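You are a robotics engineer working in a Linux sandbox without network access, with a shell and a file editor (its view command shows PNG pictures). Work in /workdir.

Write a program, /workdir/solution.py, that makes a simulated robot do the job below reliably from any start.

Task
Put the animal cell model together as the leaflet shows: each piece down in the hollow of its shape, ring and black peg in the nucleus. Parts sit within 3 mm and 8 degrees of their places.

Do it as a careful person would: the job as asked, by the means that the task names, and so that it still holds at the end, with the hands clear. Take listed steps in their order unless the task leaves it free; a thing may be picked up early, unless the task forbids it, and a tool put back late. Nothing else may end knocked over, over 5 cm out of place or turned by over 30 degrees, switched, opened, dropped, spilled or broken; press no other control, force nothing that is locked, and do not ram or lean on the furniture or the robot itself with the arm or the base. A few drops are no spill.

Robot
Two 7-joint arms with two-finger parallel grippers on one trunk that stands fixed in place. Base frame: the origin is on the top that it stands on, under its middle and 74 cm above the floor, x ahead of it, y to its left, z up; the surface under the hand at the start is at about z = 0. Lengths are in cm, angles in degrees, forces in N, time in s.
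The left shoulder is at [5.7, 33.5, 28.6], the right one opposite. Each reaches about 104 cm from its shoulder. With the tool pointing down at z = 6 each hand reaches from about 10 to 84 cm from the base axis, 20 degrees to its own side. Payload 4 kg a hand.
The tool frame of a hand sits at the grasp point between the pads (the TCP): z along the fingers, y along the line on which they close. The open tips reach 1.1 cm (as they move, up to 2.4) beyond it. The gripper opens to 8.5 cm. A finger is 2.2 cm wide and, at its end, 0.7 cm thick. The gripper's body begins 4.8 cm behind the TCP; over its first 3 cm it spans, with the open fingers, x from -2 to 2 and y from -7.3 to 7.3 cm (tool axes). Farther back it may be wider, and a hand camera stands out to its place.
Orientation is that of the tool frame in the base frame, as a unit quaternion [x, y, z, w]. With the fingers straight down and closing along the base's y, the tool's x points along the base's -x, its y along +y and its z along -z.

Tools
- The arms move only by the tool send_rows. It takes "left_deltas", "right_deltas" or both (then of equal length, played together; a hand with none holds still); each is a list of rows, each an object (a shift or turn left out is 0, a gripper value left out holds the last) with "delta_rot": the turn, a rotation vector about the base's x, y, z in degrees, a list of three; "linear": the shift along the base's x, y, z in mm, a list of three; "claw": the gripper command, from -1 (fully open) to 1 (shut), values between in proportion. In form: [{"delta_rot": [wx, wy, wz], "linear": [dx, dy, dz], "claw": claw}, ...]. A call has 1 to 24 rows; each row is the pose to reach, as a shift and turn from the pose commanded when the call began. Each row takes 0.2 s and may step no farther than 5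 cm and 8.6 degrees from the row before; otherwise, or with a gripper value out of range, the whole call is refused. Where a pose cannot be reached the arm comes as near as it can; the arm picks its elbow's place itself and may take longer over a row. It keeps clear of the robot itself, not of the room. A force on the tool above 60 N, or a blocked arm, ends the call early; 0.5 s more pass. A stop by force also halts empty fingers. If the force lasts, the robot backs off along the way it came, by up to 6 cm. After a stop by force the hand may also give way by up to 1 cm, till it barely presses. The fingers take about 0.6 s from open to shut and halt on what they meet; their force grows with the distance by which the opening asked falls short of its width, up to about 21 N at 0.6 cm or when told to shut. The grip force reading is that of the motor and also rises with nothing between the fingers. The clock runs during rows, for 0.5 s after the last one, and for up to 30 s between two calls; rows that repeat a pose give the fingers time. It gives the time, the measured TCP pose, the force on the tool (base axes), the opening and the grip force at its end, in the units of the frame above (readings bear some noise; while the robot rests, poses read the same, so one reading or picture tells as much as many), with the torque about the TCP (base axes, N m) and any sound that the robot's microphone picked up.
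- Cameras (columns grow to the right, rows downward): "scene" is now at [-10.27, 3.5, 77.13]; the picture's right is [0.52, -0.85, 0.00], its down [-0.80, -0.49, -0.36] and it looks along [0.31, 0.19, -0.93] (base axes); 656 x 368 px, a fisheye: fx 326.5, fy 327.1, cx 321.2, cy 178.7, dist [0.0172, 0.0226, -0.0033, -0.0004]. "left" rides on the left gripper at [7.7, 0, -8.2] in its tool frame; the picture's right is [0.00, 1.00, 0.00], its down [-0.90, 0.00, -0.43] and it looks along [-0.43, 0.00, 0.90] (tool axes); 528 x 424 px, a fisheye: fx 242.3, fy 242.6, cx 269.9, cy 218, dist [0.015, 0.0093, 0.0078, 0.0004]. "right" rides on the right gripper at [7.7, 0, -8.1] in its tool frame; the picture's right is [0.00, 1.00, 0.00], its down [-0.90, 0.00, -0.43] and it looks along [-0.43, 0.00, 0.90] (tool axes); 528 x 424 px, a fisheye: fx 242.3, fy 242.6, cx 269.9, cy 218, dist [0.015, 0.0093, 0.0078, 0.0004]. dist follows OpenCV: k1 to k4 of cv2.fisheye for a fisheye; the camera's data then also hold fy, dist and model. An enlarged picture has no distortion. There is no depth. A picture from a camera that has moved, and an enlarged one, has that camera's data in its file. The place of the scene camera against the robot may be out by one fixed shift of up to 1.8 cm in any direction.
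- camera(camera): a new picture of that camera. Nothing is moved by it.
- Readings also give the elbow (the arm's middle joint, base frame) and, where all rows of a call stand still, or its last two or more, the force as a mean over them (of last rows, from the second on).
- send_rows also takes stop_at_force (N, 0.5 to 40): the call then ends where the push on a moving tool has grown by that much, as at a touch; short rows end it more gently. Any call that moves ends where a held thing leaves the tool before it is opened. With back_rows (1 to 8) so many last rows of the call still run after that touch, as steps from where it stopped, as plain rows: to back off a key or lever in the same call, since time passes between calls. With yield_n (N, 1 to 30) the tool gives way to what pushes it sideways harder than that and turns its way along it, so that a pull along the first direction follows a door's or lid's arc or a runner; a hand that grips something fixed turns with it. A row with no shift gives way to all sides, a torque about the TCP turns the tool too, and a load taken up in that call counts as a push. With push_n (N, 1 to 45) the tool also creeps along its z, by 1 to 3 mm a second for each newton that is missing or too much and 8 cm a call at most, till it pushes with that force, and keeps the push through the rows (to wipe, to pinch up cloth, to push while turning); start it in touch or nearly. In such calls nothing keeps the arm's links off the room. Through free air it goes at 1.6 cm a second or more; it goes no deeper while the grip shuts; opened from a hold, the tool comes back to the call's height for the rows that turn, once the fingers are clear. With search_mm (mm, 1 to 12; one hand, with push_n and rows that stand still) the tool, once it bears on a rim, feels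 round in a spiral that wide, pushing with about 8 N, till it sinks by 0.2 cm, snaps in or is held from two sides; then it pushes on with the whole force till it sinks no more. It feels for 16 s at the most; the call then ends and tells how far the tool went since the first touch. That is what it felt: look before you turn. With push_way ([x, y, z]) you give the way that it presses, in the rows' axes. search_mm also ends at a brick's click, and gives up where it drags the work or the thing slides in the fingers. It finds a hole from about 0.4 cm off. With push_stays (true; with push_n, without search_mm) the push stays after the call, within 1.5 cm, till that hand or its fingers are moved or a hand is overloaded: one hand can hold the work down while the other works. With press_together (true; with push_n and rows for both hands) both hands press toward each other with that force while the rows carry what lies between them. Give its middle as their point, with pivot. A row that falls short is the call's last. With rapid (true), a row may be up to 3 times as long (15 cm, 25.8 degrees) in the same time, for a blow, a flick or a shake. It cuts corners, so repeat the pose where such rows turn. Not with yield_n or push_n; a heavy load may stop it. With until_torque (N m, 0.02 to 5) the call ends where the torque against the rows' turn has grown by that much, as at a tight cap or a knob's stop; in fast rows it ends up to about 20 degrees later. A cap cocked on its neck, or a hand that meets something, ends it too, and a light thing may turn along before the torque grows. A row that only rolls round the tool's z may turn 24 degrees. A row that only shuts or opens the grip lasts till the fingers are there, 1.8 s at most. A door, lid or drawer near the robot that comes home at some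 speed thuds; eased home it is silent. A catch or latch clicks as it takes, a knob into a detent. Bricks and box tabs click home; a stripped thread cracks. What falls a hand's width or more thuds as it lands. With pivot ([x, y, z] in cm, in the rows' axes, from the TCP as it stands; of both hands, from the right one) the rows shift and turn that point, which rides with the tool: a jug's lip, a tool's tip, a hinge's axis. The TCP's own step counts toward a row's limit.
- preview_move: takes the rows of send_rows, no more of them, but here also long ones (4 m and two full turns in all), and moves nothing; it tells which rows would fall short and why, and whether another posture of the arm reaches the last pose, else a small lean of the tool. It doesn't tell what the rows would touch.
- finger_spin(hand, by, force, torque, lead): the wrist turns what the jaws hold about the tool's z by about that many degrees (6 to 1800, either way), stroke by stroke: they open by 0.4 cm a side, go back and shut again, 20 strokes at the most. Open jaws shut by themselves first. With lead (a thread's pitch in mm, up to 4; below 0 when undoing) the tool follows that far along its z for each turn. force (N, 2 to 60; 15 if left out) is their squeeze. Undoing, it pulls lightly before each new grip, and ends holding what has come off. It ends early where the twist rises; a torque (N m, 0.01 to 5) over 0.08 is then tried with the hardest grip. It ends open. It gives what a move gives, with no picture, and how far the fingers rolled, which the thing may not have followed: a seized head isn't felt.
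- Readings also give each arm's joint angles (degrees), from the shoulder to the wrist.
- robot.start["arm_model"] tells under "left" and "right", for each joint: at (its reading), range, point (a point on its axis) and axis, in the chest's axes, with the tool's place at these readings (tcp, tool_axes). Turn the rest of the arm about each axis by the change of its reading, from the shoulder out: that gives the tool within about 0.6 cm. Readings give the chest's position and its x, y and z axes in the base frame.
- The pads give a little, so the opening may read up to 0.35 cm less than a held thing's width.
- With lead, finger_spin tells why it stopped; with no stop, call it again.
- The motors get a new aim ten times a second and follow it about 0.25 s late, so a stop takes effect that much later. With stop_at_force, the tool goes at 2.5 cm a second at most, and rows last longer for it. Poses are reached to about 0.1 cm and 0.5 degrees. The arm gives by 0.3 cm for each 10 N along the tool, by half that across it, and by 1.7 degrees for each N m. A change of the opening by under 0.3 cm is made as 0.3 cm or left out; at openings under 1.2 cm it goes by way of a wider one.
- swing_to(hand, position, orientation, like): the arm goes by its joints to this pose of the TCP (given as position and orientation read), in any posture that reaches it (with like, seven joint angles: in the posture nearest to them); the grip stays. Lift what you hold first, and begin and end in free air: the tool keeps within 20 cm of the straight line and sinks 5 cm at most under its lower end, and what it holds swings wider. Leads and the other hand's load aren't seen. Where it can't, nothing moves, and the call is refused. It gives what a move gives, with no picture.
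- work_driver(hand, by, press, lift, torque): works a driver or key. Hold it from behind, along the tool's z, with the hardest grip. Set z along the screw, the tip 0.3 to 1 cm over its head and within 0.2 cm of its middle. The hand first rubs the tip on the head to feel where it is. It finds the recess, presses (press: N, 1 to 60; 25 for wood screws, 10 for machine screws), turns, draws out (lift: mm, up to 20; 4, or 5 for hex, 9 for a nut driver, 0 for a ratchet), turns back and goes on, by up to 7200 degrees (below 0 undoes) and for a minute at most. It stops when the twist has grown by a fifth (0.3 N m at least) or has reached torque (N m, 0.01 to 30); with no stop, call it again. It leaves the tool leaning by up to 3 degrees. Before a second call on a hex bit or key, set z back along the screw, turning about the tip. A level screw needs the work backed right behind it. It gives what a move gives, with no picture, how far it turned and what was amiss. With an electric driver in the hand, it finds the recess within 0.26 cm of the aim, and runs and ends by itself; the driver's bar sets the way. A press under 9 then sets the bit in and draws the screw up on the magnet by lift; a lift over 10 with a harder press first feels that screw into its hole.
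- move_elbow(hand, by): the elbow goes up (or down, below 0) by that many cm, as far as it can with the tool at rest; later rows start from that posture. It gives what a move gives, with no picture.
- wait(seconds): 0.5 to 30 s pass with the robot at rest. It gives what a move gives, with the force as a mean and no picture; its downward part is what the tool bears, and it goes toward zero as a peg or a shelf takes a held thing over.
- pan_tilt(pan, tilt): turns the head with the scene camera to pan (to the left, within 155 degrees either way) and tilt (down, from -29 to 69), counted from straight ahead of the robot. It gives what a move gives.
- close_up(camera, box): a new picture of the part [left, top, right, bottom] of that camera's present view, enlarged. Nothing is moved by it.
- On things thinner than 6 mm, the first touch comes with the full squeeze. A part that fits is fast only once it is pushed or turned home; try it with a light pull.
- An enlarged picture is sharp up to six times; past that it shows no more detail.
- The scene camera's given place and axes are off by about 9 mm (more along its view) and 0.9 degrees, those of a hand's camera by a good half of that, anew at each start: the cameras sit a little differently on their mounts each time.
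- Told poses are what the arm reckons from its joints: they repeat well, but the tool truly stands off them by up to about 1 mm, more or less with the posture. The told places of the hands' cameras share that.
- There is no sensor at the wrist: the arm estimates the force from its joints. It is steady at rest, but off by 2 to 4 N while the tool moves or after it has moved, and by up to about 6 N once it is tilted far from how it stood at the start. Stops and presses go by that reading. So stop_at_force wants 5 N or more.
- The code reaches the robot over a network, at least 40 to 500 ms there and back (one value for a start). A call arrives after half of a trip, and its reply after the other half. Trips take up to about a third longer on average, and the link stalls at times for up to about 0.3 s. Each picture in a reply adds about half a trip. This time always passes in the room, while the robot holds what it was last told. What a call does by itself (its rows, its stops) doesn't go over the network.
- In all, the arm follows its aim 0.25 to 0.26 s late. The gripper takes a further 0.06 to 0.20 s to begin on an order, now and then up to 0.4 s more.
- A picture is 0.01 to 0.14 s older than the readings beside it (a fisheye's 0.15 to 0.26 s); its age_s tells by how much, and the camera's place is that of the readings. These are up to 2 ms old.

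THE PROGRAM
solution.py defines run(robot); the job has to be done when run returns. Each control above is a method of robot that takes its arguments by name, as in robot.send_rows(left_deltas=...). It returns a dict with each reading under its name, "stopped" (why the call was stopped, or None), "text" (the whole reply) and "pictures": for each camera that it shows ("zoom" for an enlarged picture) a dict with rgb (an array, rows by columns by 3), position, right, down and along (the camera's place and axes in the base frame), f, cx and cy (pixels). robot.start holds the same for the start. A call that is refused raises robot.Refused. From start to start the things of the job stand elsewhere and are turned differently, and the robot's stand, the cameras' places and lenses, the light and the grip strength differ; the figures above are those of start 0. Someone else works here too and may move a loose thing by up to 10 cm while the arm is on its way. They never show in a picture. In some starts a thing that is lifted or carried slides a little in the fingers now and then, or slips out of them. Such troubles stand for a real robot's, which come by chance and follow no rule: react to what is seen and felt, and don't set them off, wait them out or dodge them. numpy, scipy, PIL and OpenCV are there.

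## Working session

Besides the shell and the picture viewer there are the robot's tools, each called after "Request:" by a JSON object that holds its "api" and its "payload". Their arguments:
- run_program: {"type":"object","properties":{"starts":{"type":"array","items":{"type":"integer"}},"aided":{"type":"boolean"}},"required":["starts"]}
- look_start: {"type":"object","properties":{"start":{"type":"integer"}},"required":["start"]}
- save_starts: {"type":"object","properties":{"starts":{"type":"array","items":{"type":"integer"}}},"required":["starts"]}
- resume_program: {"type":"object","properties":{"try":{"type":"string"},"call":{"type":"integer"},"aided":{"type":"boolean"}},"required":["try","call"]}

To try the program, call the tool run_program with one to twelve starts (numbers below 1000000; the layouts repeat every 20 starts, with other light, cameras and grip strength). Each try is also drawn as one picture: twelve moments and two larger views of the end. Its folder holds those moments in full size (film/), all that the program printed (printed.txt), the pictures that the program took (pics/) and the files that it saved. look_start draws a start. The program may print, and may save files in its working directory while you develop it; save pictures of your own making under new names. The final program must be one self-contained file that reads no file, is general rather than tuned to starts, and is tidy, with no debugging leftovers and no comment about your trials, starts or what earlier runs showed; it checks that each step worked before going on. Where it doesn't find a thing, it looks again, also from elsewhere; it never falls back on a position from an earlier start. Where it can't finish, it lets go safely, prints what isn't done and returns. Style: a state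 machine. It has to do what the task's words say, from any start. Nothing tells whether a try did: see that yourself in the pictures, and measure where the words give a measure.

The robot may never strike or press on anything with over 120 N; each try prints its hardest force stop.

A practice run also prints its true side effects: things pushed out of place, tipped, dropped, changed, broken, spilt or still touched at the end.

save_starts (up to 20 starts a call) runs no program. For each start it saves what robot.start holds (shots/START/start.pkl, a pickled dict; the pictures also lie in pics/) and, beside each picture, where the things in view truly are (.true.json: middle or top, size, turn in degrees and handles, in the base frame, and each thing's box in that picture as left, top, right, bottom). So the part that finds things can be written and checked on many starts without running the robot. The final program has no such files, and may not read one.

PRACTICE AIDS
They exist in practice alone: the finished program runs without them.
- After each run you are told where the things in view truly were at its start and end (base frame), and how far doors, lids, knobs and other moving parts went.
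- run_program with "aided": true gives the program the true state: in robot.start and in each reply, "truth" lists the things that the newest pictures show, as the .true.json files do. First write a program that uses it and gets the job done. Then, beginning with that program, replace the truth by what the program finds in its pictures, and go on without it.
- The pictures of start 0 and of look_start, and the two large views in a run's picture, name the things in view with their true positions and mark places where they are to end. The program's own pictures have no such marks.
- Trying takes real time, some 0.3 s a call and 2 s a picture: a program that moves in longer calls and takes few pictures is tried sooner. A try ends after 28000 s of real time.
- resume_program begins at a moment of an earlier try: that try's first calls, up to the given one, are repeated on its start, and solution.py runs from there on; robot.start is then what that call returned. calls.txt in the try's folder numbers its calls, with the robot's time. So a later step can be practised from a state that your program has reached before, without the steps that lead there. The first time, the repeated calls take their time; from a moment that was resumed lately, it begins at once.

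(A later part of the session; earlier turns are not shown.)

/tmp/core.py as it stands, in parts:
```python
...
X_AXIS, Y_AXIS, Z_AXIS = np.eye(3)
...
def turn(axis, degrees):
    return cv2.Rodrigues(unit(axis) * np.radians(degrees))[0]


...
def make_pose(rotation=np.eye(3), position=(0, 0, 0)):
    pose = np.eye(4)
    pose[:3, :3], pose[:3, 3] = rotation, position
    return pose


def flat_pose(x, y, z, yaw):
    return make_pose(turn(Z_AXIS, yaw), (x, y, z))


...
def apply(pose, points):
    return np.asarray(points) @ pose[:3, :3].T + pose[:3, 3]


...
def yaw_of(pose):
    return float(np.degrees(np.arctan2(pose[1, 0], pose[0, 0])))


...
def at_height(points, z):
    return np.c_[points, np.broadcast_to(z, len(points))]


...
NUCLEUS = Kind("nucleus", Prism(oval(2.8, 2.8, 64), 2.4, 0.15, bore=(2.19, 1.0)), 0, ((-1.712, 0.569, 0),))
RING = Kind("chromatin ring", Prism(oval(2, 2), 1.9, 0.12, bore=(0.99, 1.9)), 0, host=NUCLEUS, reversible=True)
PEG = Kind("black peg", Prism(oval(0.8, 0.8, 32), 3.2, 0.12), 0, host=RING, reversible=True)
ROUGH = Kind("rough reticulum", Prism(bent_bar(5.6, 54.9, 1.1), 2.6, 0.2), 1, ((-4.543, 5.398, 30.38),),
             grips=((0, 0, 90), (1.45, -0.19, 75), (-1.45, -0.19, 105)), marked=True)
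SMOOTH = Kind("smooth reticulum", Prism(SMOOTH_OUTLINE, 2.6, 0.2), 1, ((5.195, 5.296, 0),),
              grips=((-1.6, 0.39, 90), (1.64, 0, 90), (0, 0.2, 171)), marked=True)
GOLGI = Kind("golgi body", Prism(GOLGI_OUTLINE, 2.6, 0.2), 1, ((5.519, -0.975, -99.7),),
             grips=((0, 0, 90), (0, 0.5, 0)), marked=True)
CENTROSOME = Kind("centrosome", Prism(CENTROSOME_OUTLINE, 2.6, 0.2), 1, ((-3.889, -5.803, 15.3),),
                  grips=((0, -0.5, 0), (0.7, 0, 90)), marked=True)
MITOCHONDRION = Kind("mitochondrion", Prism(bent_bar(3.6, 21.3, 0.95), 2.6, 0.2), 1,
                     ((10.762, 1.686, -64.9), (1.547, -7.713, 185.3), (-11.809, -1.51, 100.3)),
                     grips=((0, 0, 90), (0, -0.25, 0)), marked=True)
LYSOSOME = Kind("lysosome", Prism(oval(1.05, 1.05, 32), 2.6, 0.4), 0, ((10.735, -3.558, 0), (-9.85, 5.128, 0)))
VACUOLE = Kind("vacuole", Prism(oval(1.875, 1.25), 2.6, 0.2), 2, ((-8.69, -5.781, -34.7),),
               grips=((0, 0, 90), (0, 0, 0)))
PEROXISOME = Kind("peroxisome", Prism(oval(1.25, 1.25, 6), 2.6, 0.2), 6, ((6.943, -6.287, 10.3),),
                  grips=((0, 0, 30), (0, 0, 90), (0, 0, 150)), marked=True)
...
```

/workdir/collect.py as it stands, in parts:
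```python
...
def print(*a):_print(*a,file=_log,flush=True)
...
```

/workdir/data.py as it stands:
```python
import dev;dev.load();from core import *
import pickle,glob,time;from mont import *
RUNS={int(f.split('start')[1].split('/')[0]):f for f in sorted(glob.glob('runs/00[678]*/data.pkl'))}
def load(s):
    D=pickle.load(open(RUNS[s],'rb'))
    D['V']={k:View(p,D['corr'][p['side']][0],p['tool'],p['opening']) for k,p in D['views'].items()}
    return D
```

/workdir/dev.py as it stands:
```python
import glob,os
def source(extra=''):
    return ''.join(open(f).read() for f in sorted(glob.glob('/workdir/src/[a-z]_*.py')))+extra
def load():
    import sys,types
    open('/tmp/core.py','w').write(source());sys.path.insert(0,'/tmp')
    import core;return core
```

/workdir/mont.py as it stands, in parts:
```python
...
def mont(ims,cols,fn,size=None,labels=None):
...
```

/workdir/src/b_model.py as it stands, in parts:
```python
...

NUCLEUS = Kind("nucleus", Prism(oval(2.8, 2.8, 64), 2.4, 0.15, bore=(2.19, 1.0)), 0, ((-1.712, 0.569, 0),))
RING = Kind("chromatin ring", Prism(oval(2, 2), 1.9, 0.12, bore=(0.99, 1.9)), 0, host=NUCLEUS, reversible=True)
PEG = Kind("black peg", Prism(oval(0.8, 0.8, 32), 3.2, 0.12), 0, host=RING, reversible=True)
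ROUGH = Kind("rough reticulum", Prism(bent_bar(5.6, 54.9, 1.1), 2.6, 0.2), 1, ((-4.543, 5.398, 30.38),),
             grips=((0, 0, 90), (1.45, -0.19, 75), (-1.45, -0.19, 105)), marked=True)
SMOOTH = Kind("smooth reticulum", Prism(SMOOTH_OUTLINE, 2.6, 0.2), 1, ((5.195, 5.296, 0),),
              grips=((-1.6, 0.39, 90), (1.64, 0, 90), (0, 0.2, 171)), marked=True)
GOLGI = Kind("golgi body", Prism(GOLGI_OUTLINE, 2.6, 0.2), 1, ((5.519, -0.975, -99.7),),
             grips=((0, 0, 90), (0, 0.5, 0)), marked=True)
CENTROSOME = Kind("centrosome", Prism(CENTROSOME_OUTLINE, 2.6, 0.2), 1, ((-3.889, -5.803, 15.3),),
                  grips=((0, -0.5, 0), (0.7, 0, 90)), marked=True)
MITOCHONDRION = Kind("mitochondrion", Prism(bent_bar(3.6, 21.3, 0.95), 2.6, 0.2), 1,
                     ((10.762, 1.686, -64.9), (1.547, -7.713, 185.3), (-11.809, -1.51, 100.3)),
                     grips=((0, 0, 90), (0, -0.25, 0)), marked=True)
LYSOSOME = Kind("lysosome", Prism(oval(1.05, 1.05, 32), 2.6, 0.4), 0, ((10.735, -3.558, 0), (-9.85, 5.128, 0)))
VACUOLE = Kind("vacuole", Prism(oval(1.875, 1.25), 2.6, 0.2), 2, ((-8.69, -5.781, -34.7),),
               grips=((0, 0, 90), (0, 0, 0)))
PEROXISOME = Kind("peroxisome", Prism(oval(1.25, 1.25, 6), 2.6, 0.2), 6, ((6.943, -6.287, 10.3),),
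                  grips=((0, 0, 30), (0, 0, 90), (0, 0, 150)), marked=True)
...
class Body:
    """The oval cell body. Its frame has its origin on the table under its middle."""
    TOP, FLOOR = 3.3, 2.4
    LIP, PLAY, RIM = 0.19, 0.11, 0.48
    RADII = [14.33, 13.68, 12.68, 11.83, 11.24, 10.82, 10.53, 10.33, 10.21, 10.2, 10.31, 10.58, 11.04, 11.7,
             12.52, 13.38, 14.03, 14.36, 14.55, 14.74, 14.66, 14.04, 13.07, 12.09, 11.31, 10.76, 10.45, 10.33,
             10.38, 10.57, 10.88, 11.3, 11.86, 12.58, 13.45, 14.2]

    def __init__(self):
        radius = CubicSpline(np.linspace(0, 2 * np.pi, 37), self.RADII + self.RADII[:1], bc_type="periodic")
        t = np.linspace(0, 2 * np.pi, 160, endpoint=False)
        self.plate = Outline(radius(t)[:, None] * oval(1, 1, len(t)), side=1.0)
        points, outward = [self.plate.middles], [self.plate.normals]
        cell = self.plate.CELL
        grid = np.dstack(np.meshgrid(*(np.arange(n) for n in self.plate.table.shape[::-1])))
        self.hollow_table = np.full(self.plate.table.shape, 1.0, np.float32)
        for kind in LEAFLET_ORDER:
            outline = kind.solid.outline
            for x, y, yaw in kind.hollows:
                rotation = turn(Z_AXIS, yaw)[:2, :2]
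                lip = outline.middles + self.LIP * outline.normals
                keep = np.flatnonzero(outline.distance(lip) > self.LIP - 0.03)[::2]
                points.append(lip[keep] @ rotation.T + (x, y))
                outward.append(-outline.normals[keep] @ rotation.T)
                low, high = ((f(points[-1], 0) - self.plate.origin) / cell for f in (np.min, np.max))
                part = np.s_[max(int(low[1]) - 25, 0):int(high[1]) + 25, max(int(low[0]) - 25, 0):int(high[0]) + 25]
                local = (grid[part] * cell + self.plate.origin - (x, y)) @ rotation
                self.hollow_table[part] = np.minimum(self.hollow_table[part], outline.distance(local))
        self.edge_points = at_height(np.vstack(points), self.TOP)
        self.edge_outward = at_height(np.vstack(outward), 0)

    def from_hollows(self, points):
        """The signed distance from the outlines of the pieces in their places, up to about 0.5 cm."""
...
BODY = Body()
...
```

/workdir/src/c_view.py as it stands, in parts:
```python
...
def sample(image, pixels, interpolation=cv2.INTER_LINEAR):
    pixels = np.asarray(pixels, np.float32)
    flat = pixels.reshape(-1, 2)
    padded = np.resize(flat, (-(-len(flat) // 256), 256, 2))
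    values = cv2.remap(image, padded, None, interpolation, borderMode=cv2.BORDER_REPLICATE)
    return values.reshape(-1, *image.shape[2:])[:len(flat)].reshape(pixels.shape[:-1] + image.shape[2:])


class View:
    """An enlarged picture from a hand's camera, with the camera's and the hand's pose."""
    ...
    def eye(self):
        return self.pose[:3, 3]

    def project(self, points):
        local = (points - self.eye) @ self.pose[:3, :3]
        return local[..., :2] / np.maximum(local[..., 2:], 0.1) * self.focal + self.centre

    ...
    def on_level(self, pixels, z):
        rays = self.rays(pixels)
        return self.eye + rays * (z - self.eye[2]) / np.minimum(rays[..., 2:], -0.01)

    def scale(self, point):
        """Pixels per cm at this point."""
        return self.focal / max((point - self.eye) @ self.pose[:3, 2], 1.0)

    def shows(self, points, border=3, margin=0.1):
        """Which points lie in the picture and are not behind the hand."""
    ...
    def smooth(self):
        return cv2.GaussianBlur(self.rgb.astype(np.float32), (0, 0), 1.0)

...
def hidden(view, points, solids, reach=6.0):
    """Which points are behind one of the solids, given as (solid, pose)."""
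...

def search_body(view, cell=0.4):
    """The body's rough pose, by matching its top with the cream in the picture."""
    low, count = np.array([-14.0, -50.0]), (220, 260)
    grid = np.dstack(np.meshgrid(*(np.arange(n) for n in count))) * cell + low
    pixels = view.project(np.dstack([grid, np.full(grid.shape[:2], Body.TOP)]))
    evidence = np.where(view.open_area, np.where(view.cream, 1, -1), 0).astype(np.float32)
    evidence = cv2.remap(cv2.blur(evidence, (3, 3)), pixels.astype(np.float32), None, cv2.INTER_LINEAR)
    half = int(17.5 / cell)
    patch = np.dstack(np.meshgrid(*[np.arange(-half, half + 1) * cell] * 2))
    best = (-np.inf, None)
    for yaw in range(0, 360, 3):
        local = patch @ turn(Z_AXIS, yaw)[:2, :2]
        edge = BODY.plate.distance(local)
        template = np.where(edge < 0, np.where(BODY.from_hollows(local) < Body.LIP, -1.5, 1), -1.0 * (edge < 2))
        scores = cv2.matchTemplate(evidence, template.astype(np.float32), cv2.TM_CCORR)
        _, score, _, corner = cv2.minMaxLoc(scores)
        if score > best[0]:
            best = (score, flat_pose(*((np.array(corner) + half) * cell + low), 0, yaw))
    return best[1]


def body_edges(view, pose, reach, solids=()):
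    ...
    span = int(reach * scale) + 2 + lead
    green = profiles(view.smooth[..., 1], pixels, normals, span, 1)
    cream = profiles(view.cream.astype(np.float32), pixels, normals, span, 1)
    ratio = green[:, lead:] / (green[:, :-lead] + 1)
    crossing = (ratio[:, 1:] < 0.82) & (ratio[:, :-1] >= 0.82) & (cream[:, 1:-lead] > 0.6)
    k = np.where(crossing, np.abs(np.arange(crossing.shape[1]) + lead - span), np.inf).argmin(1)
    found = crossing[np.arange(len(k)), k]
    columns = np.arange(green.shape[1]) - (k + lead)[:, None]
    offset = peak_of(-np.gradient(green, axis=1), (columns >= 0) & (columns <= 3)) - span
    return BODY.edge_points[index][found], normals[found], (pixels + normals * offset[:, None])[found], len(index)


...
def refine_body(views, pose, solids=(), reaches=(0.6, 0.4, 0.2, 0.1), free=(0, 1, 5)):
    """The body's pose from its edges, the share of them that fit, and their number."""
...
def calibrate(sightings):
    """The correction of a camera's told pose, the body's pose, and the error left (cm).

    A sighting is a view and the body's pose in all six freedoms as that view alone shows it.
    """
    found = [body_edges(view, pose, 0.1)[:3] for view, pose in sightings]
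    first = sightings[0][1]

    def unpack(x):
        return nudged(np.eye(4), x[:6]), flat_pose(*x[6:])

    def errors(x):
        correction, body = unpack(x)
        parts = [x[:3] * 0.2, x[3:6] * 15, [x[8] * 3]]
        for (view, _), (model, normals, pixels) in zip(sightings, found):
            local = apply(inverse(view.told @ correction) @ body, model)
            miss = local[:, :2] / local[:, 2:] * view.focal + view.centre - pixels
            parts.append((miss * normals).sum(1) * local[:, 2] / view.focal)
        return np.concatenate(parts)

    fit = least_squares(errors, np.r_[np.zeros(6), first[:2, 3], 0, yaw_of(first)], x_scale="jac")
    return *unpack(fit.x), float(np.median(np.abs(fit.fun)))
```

```bash
cd /workdir && python3 - <<'EOF'
s=open('src/b_model.py').read()
for a,b in [("(-1.712, 0.569, 0)","(-1.78, 0.57, 0)"),("(-4.543, 5.398, 30.38)","(-4.63, 5.38, 30.6)"),("(5.195, 5.296, 0)","(5.11, 5.32, 0.3)"),("(5.519, -0.975, -99.7)","(5.47, -0.94, -99.4)"),
("(-3.889, -5.803, 15.3)","(-3.92, -5.82, 15.6)"),("(10.762, 1.686, -64.9), (1.547, -7.713, 185.3), (-11.809, -1.51, 100.3)","(10.71, 1.74, -64.4), (1.53, -7.7, 185.6), (-11.86, -1.57, 100.7)"),
("(10.735, -3.558, 0), (-9.85, 5.128, 0)","(10.69, -3.5, 0), (-9.94, 5.08, 0)"),("(-8.69, -5.781, -34.7)","(-8.72, -5.82, -34.2)"),("(6.943, -6.287, 10.3)","(6.91, -6.24, 10.6)")]:
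    assert a in s;s=s.replace(a,b)
i=s.index("    RADII = [");j=s.index("]",i)+1
s=s[:i]+"""    RADII = [14.45, 13.84, 12.83, 11.95, 11.33, 10.9, 10.58, 10.36, 10.23, 10.2, 10.3, 10.56, 11.0, 11.63,
             12.44, 13.31, 13.99, 14.32, 14.49, 14.7, 14.66, 14.08, 13.13, 12.15, 11.35, 10.79, 10.47, 10.34,
             10.38, 10.56, 10.86, 11.28, 11.83, 12.55, 13.42, 14.23]"""+s[j:]
s=s.replace("""        self.edge_outward = at_height(np.vstack(outward), 0)
""","""        self.edge_outward = at_height(np.vstack(outward), 0)
        self.on_lip = np.arange(len(self.edge_points)) >= len(self.plate.middles)
""")
open('src/b_model.py','w').write(s)
s=open('src/c_view.py').read()
s=s.replace("""(columns <= 3)) - span
""","""(columns <= 3)) - span
    offset -= LIP_BLUR * BODY.on_lip[index]
""").replace('''def search_body(''','''LIP_BLUR = 0.5  # px by which blur draws a hollow's thin lip toward its dark inside


def search_body(''')
s=s.replace("x[:3] * 0.2, x[3:6] * 15, [x[8] * 3]","x[:3] * 0.3, x[3:6] * 15, [x[8] * 3]")
s=s.replace('''x_scale="jac")''','''x_scale="jac", loss="soft_l1",
                        f_scale=0.05)''')
open('src/c_view.py','w').write(s)
EOF
cat > t_cal.py <<'EOF'
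from data import *
for s in RUNS:
    D=pickle.load(open(RUNS[s],'rb'));o=''
    for side in('left','right'):
        S=[]
        for k,p in D['views'].items():
            if k.startswith('cal_'+side):
                v=View(p,np.eye(4),p['tool'],8.5);T,q,n=refine_body([v],D['corr'][side][1],free=range(6),reaches=(1.2,.8,.5,.3,.15,.1));S.append((v,T));o+=f' {q:.2f}'
        F,B,e=calibrate(S);D['corr'][side]=(F,B);o+=f' | {B[0,3]:.2f} {B[1,3]:.2f} {B[2,3]:.2f} {yaw_of(B):.2f} e{e:.3f} |'
    t=[x for x in D['truth'] if 'cell' in x['name']][0];print(s,o,t['centre'][:2],t['yaw']);pickle.dump(D,open(RUNS[s],'wb'))
EOF
python3 t_cal.py
python3 - <<'EOF'
from data import *
ims=[];names=None
for s in RUNS:
    D=load(s);P=sorted([(p['target']['name'],k) for k,p in D['views'].items() if 'target' in p and k.endswith('_0')]);seen=set();row=[]
    for n,k in P:
        if n in seen:continue
        seen.add(n);v=D['V'][k];c=np.array(D['views'][k]['target']['centre']);u=v.project(c);r=int(v.scale(c)*3.6)
        row.append(cv2.getRectSubPix(v.rgb,(2*r,2*r),tuple(u)))
    ims+=row+[row[0]*0]*(11-len(row))
mont(ims,11,'v/a.png',(160,160))
EOF
```

```text
5  1.00 0.98 1.00 0.99 | 34.01 0.90 0.00 90.91 e0.016 | 1.00 0.97 | 33.85 0.91 -0.00 91.05 e0.013 | [34.1, 0.9] 92.0
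13  1.00 0.99 1.00 0.99 | 30.67 -2.63 0.00 -92.66 e0.017 | 1.00 0.97 1.00 0.98 | 30.62 -2.66 0.17 -92.21 e0.017 | [30.6, -2.6] -92.0
16  1.00 0.96 1.00 0.98 | 35.02 6.98 -0.01 -90.22 e0.013 | 1.00 0.96 1.00 0.98 | 35.05 6.95 0.09 -90.84 e0.013 | [34.9, 7.0] -90.0
15  1.00 0.92 1.00 0.95 | 21.53 4.67 -0.00 178.54 e0.015 | 1.00 0.96 1.00 0.94 | 21.58 4.63 0.03 178.36 e0.014 | [21.5, 4.7] 179.0
20  1.00 0.99 1.00 1.00 | 25.53 6.37 -0.01 -168.06 e0.018 | 1.00 0.99 1.00 1.00 | 25.53 6.31 0.36 -168.91 e0.014 | [25.6, 6.4] -168.0
26  1.00 0.98 1.00 0.97 | 33.82 6.18 -0.02 -89.40 e0.016 | 1.00 0.97 1.00 0.98 | 33.85 6.22 0.01 -89.23 e0.015 | [33.7, 6.2] -89.0
29  1.00 0.93 1.00 0.95 | 25.80 -1.90 -0.31 -168.65 e0.015 | 1.00 0.94 1.00 0.99 | 25.84 -2.00 0.00 -168.34 e0.015 | [25.9, -1.9] -168.0
38  1.00 0.95 1.00 0.95 | 22.37 12.99 -0.02 3.14 e0.015 | 1.00 0.95 1.00 0.99 | 22.42 13.19 0.10 2.17 e0.021 | [22.4, 12.9] 4.0
51  1.00 0.97 1.00 0.97 | 26.72 11.35 0.10 164.69 e0.017 | 1.00 0.95 1.00 0.98 | 26.77 11.16 0.14 162.73 e0.016 | [26.9, 11.4] 165.0
```

View /workdir/v/a.png

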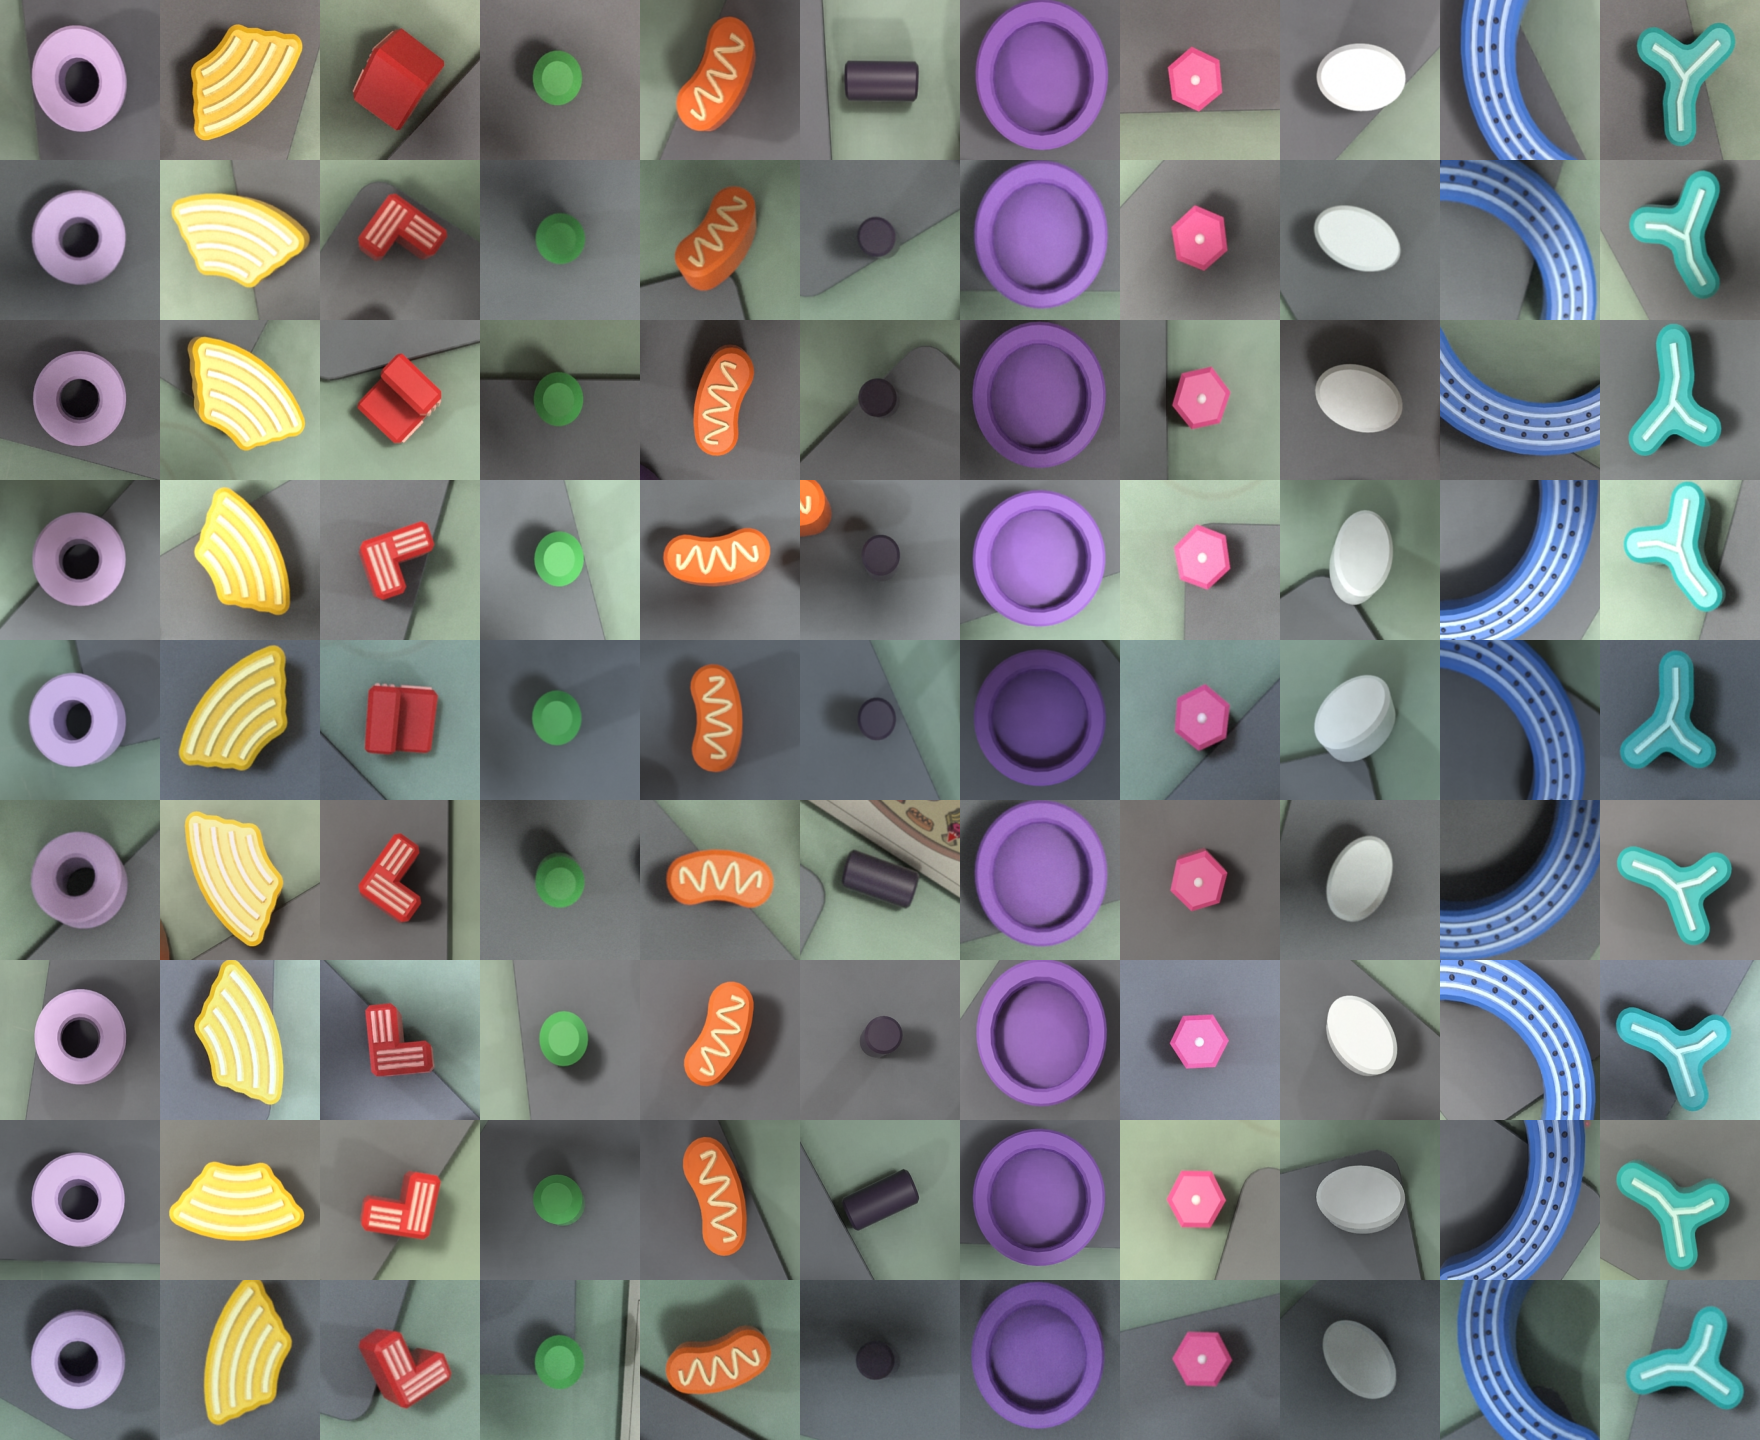

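```bash
cd /workdir && python3 - <<'EOF'
s=open('src/c_view.py').read()
s=s.replace("""            parts.append((miss * normals).sum(1) * local[:, 2] / view.focal)
""","""            parts.append(0.06 * np.arcsinh((miss * normals).sum(1) * local[:, 2] / view.focal / 0.06))
""").replace('''x_scale="jac", loss="soft_l1",
                        f_scale=0.05)''','x_scale="jac")').replace("[x[8] * 3]","[x[8] * 5]")
open('src/c_view.py','w').write(s)
EOF
python3 t_cal.py | cut -c1-170
cat >> data.py <<'EOF'
KINDS={'model nucleus':NUCLEUS,'chromatin ring':RING,'model nucleolus':PEG,'rough reticulum':ROUGH,'smooth reticulum':SMOOTH,'golgi body':GOLGI,'model centrosome':CENTROSOME,'model mitochondrion':MITOCHONDRION,'model lysosome':LYSOSOME,'model vacuole':VACUOLE,'model peroxisome':PEROXISOME}
def true_pose(t):
    k=KINDS[t['name']];o=k.solid.outline.points
    if k is SMOOTH:
        q=o@turn(Z_AXIS,20)[:2,:2].T;c=(q.max(0)+q.min(0))/2
        return flat_pose(*t['centre'],t['yaw'])@flat_pose(-c[0],-c[1],0,20)
    return flat_pose(*t['centre'],t['yaw'])@make_pose(position=np.r_[-(o.max(0)+o.min(0))/2,0])
def pairs(D):
    for k,p in D['views'].items():
        if 'target' in p and k.endswith('_0'):
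            yield k[:-2],p['target'],[D['V'][j] for j in D['V'] if j.startswith(k[:-1])],p['side']
EOF
cat > t_col.py <<'EOF'
from data import *
def sil(v,s,T):
    m=np.zeros(v.size[::-1],np.uint8);o=s.outline.points
    for z in np.linspace(-s.height/2+.15,s.height/2-.2,12):cv2.fillPoly(m,[v.project(apply(T,at_height(o,z))).astype(np.int32)],1)
    return m
S={}
for s in RUNS:
    D=load(s);ref={}
    for side in('left','right'):
        B=D['corr'][side][1];P=apply(B,at_height(BODY.plate.middles+2.0*BODY.plate.normals,0));c=[];cr=[]
        for k,v in D['V'].items():
            if k.startswith('cal_'+side):
                ok=v.shows(P)&~hidden(v,P,[(BODY,B)]);x=sample(v.smooth,v.project(P[ok])) if ok.any() else np.zeros((0,3));c.append(x);cr.append(v.smooth[v.cream&(v.smooth.max(2)<245)][::50])
        c=np.vstack(c);c=c[c[:,1]>1.04*(c[:,0]+c[:,2])/2];cr=np.vstack(cr);ref[side]=np.median(c/c[:,1:2],0);print(s,side,ref[side].round(3),np.median(c[:,1]).round(),np.median(cr/cr[:,1:2],0).round(3))
    for name,t,vs,side in pairs(D):
        if t['tilt']:continue
        k=KINDS[t['name']];T=true_pose(t);g=np.array([.88,1,.87])/ref[side]
        for v in vs:
            m=sil(v,k.solid,T);e=int(v.scale(T[:3,3])*.25);ins=cv2.erode(m,np.ones((2*e+1,)*2))>0
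            if k is RING:ins&=np.linalg.norm(v.on_level(np.dstack(np.meshgrid(np.arange(528),np.arange(528))),T[2,3]+.95)[...,:2]-T[:2,3],axis=-1)>1.2
            out=(cv2.dilate(m,np.ones((10*e+1,)*2))>0)&~(cv2.dilate(m,np.ones((2*e+1,)*2))>0)
            S.setdefault(k.name,[]).append((v.smooth[ins]*g)[::23]);S.setdefault('bg',[]).append((v.smooth[out]*g)[::61])
pickle.dump(S,open('/tmp/col.pkl','wb'))
im=np.full((900,900,3),255,np.uint8)
for k,x in S.items():
    x=np.vstack(x);l=np.log(x+6);a=l[:,0]-l[:,1];b=l[:,2]-(l[:,0]+l[:,1])/2
    h=cv2.cvtColor(x[None].astype(np.float32),cv2.COLOR_RGB2HSV)[0];m=h[:,1]>np.percentile(h[:,1],35) if k not in('bg','black peg','vacuole','chromatin ring') else h[:,1]>=0
    hh=h[m,0];hh=(hh+30)%360-30 if k in('centrosome','mitochondrion') else hh
    print(k.ljust(18),'hue',np.percentile(hh,[.5,5,50,95,99.5]).round(),'sat',np.percentile(h[:,1],[.5,5,50,95,99.5]).round(2),'val',np.percentile(h[:,2],[.5,5,50,95,99.5]).round())
    for (hu,sa,va),c in list(zip(h,x))[::3]:cv2.circle(im,(int(450+440*sa**.7*np.cos(np.radians(hu))),int(450-440*sa**.7*np.sin(np.radians(hu)))),1,(0,0,0) if k=='black peg' else (255,0,0) if k=='vacuole' else tuple(map(float,c)),-1)
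mont([im],1,'v/a.png')
EOF
python3 t_col.py
```

```text
5  1.00 0.98 1.00 0.98 | 34.01 0.90 0.00 90.92 e0.016 | 1.00 0.97 | 33.85 0.91 -0.00 91.06 e0.013 | [34.1, 0.9] 92.0
13  1.00 0.99 1.00 0.99 | 30.67 -2.63 -0.00 -92.66 e0.017 | 1.00 0.97 1.00 0.98 | 30.62 -2.66 0.01 -92.14 e0.018 | [30.6, -2.6] -92.0
16  1.00 0.96 1.00 0.98 | 35.01 6.99 -0.00 -90.44 e0.013 | 1.00 0.97 1.00 0.98 | 35.05 6.94 0.02 -90.64 e0.013 | [34.9, 7.0] -90.0
15  1.00 0.92 1.00 0.95 | 21.53 4.67 -0.00 178.54 e0.015 | 1.00 0.96 1.00 0.94 | 21.57 4.63 0.01 178.27 e0.014 | [21.5, 4.7] 179.0
20  1.00 0.99 1.00 1.00 | 25.54 6.37 -0.01 -168.19 e0.019 | 1.00 0.99 1.00 1.00 | 25.53 6.31 0.03 -168.87 e0.016 | [25.6, 6.4] -168.0
26  1.00 0.98 1.00 0.98 | 33.82 6.17 -0.01 -89.40 e0.016 | 1.00 0.97 1.00 0.98 | 33.85 6.23 0.01 -89.30 e0.014 | [33.7, 6.2] -89.0
29  1.00 0.93 1.00 0.94 | 25.80 -1.92 -0.03 -168.79 e0.017 | 1.00 0.94 1.00 0.99 | 25.84 -2.00 -0.00 -168.37 e0.014 | [25.9, -1.9] -168.0
38  1.00 0.95 1.00 0.95 | 22.37 12.99 -0.00 3.14 e0.015 | 1.00 0.95 1.00 0.99 | 22.41 13.19 0.02 2.43 e0.020 | [22.4, 12.9] 4.0
51  1.00 0.97 1.00 0.97 | 26.73 11.36 0.02 164.49 e0.017 | 1.00 0.95 1.00 0.98 | 26.77 11.16 0.04 162.92 e0.016 | [26.9, 11.4] 165.0
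5 left [0.947 1.    0.868] 124.0 [1.13  1.    0.773]
5 right [0.966 1.    0.844] 114.0 [1.159 1.    0.751]
13 left [0.9   1.    0.872] 159.0 [1.063 1.    0.781]
13 right [0.928 1.    0.856] 150.0 [1.103 1.    0.776]
16 left [0.926 1.    0.863] 135.0 [1.126 1.    0.762]
16 right [0.907 1.    0.858] 142.0 [1.106 1.    0.758]
15 left [0.898 1.    0.887] 187.0 [1.158 1.    0.783]
15 right [0.907 1.    0.879] 167.0 [1.122 1.    0.756]
20 left [0.85  1.    0.923] 127.0 [1.062 1.    0.805]
20 right [0.844 1.    0.946] 137.0 [1.05  1.    0.826]
26 left [0.908 1.    0.874] 163.0 [1.074 1.    0.776]
26 right [0.947 1.    0.859] 148.0 [1.128 1.    0.764]
29 left [0.927 1.    0.883] 167.0 [1.108 1.    0.771]
29 right [0.884 1.    0.959] 163.0 [1.079 1.    0.83 ]
38 left [0.899 1.    0.895] 145.0 [1.085 1.    0.783]
38 right [0.921 1.    0.835] 152.0 [1.139 1.    0.738]
51 left [0.849 1.    0.903] 137.0 [1.048 1.    0.793]
51 right [0.858 1.    0.906] 134.0 [1.062 1.    0.798]
lysosome           hue [118. 120. 123. 126. 129.] sat [0.33 0.4  0.47 0.52 0.53] val [ 60.  86. 162. 227. 239.]
bg                 hue [ 17.  97. 177. 207. 286.] sat [0.01 0.02 0.05 0.15 0.17] val [ 39.  59. 112. 171. 204.]
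nucleus            hue [265. 267. 269. 272. 276.] sat [0.34 0.38 0.43 0.5  0.6 ] val [ 46.  77. 158. 206. 233.]
vacuole            hue [ 72.  90. 146. 182. 197.] sat [0.03 0.04 0.05 0.07 0.1 ] val [ 90. 117. 212. 255. 255.]
chromatin ring     hue [267. 269. 277. 300. 305.] sat [0.08 0.1  0.16 0.19 0.2 ] val [ 99. 143. 220. 255. 255.]
mitochondrion      hue [17. 18. 21. 26. 27.] sat [0.12 0.22 0.64 0.79 0.82] val [100. 140. 229. 251. 262.]
rough reticulum    hue [214. 216. 218. 220. 222.] sat [0.1  0.23 0.48 0.65 0.68] val [ 64.  98. 191. 249. 253.]
peroxisome         hue [328. 329. 336. 340. 345.] sat [0.03 0.3  0.47 0.59 0.62] val [ 84. 139. 230. 250. 254.]
golgi body         hue [42. 44. 49. 60. 64.] sat [0.08 0.13 0.51 0.75 0.81] val [123. 179. 238. 254. 255.]
smooth reticulum   hue [171. 174. 177. 178. 179.] sat [0.09 0.18 0.52 0.67 0.7 ] val [ 61.  94. 192. 248. 256.]
black peg          hue [195. 242. 274. 289. 302.] sat [0.07 0.09 0.14 0.19 0.21] val [ 31.  36.  67.  96. 102.]
centrosome         hue [ 1.  1.  3.  8. 10.] sat [0.17 0.21 0.54 0.73 0.75] val [ 75.  99. 197. 242. 244.]
```

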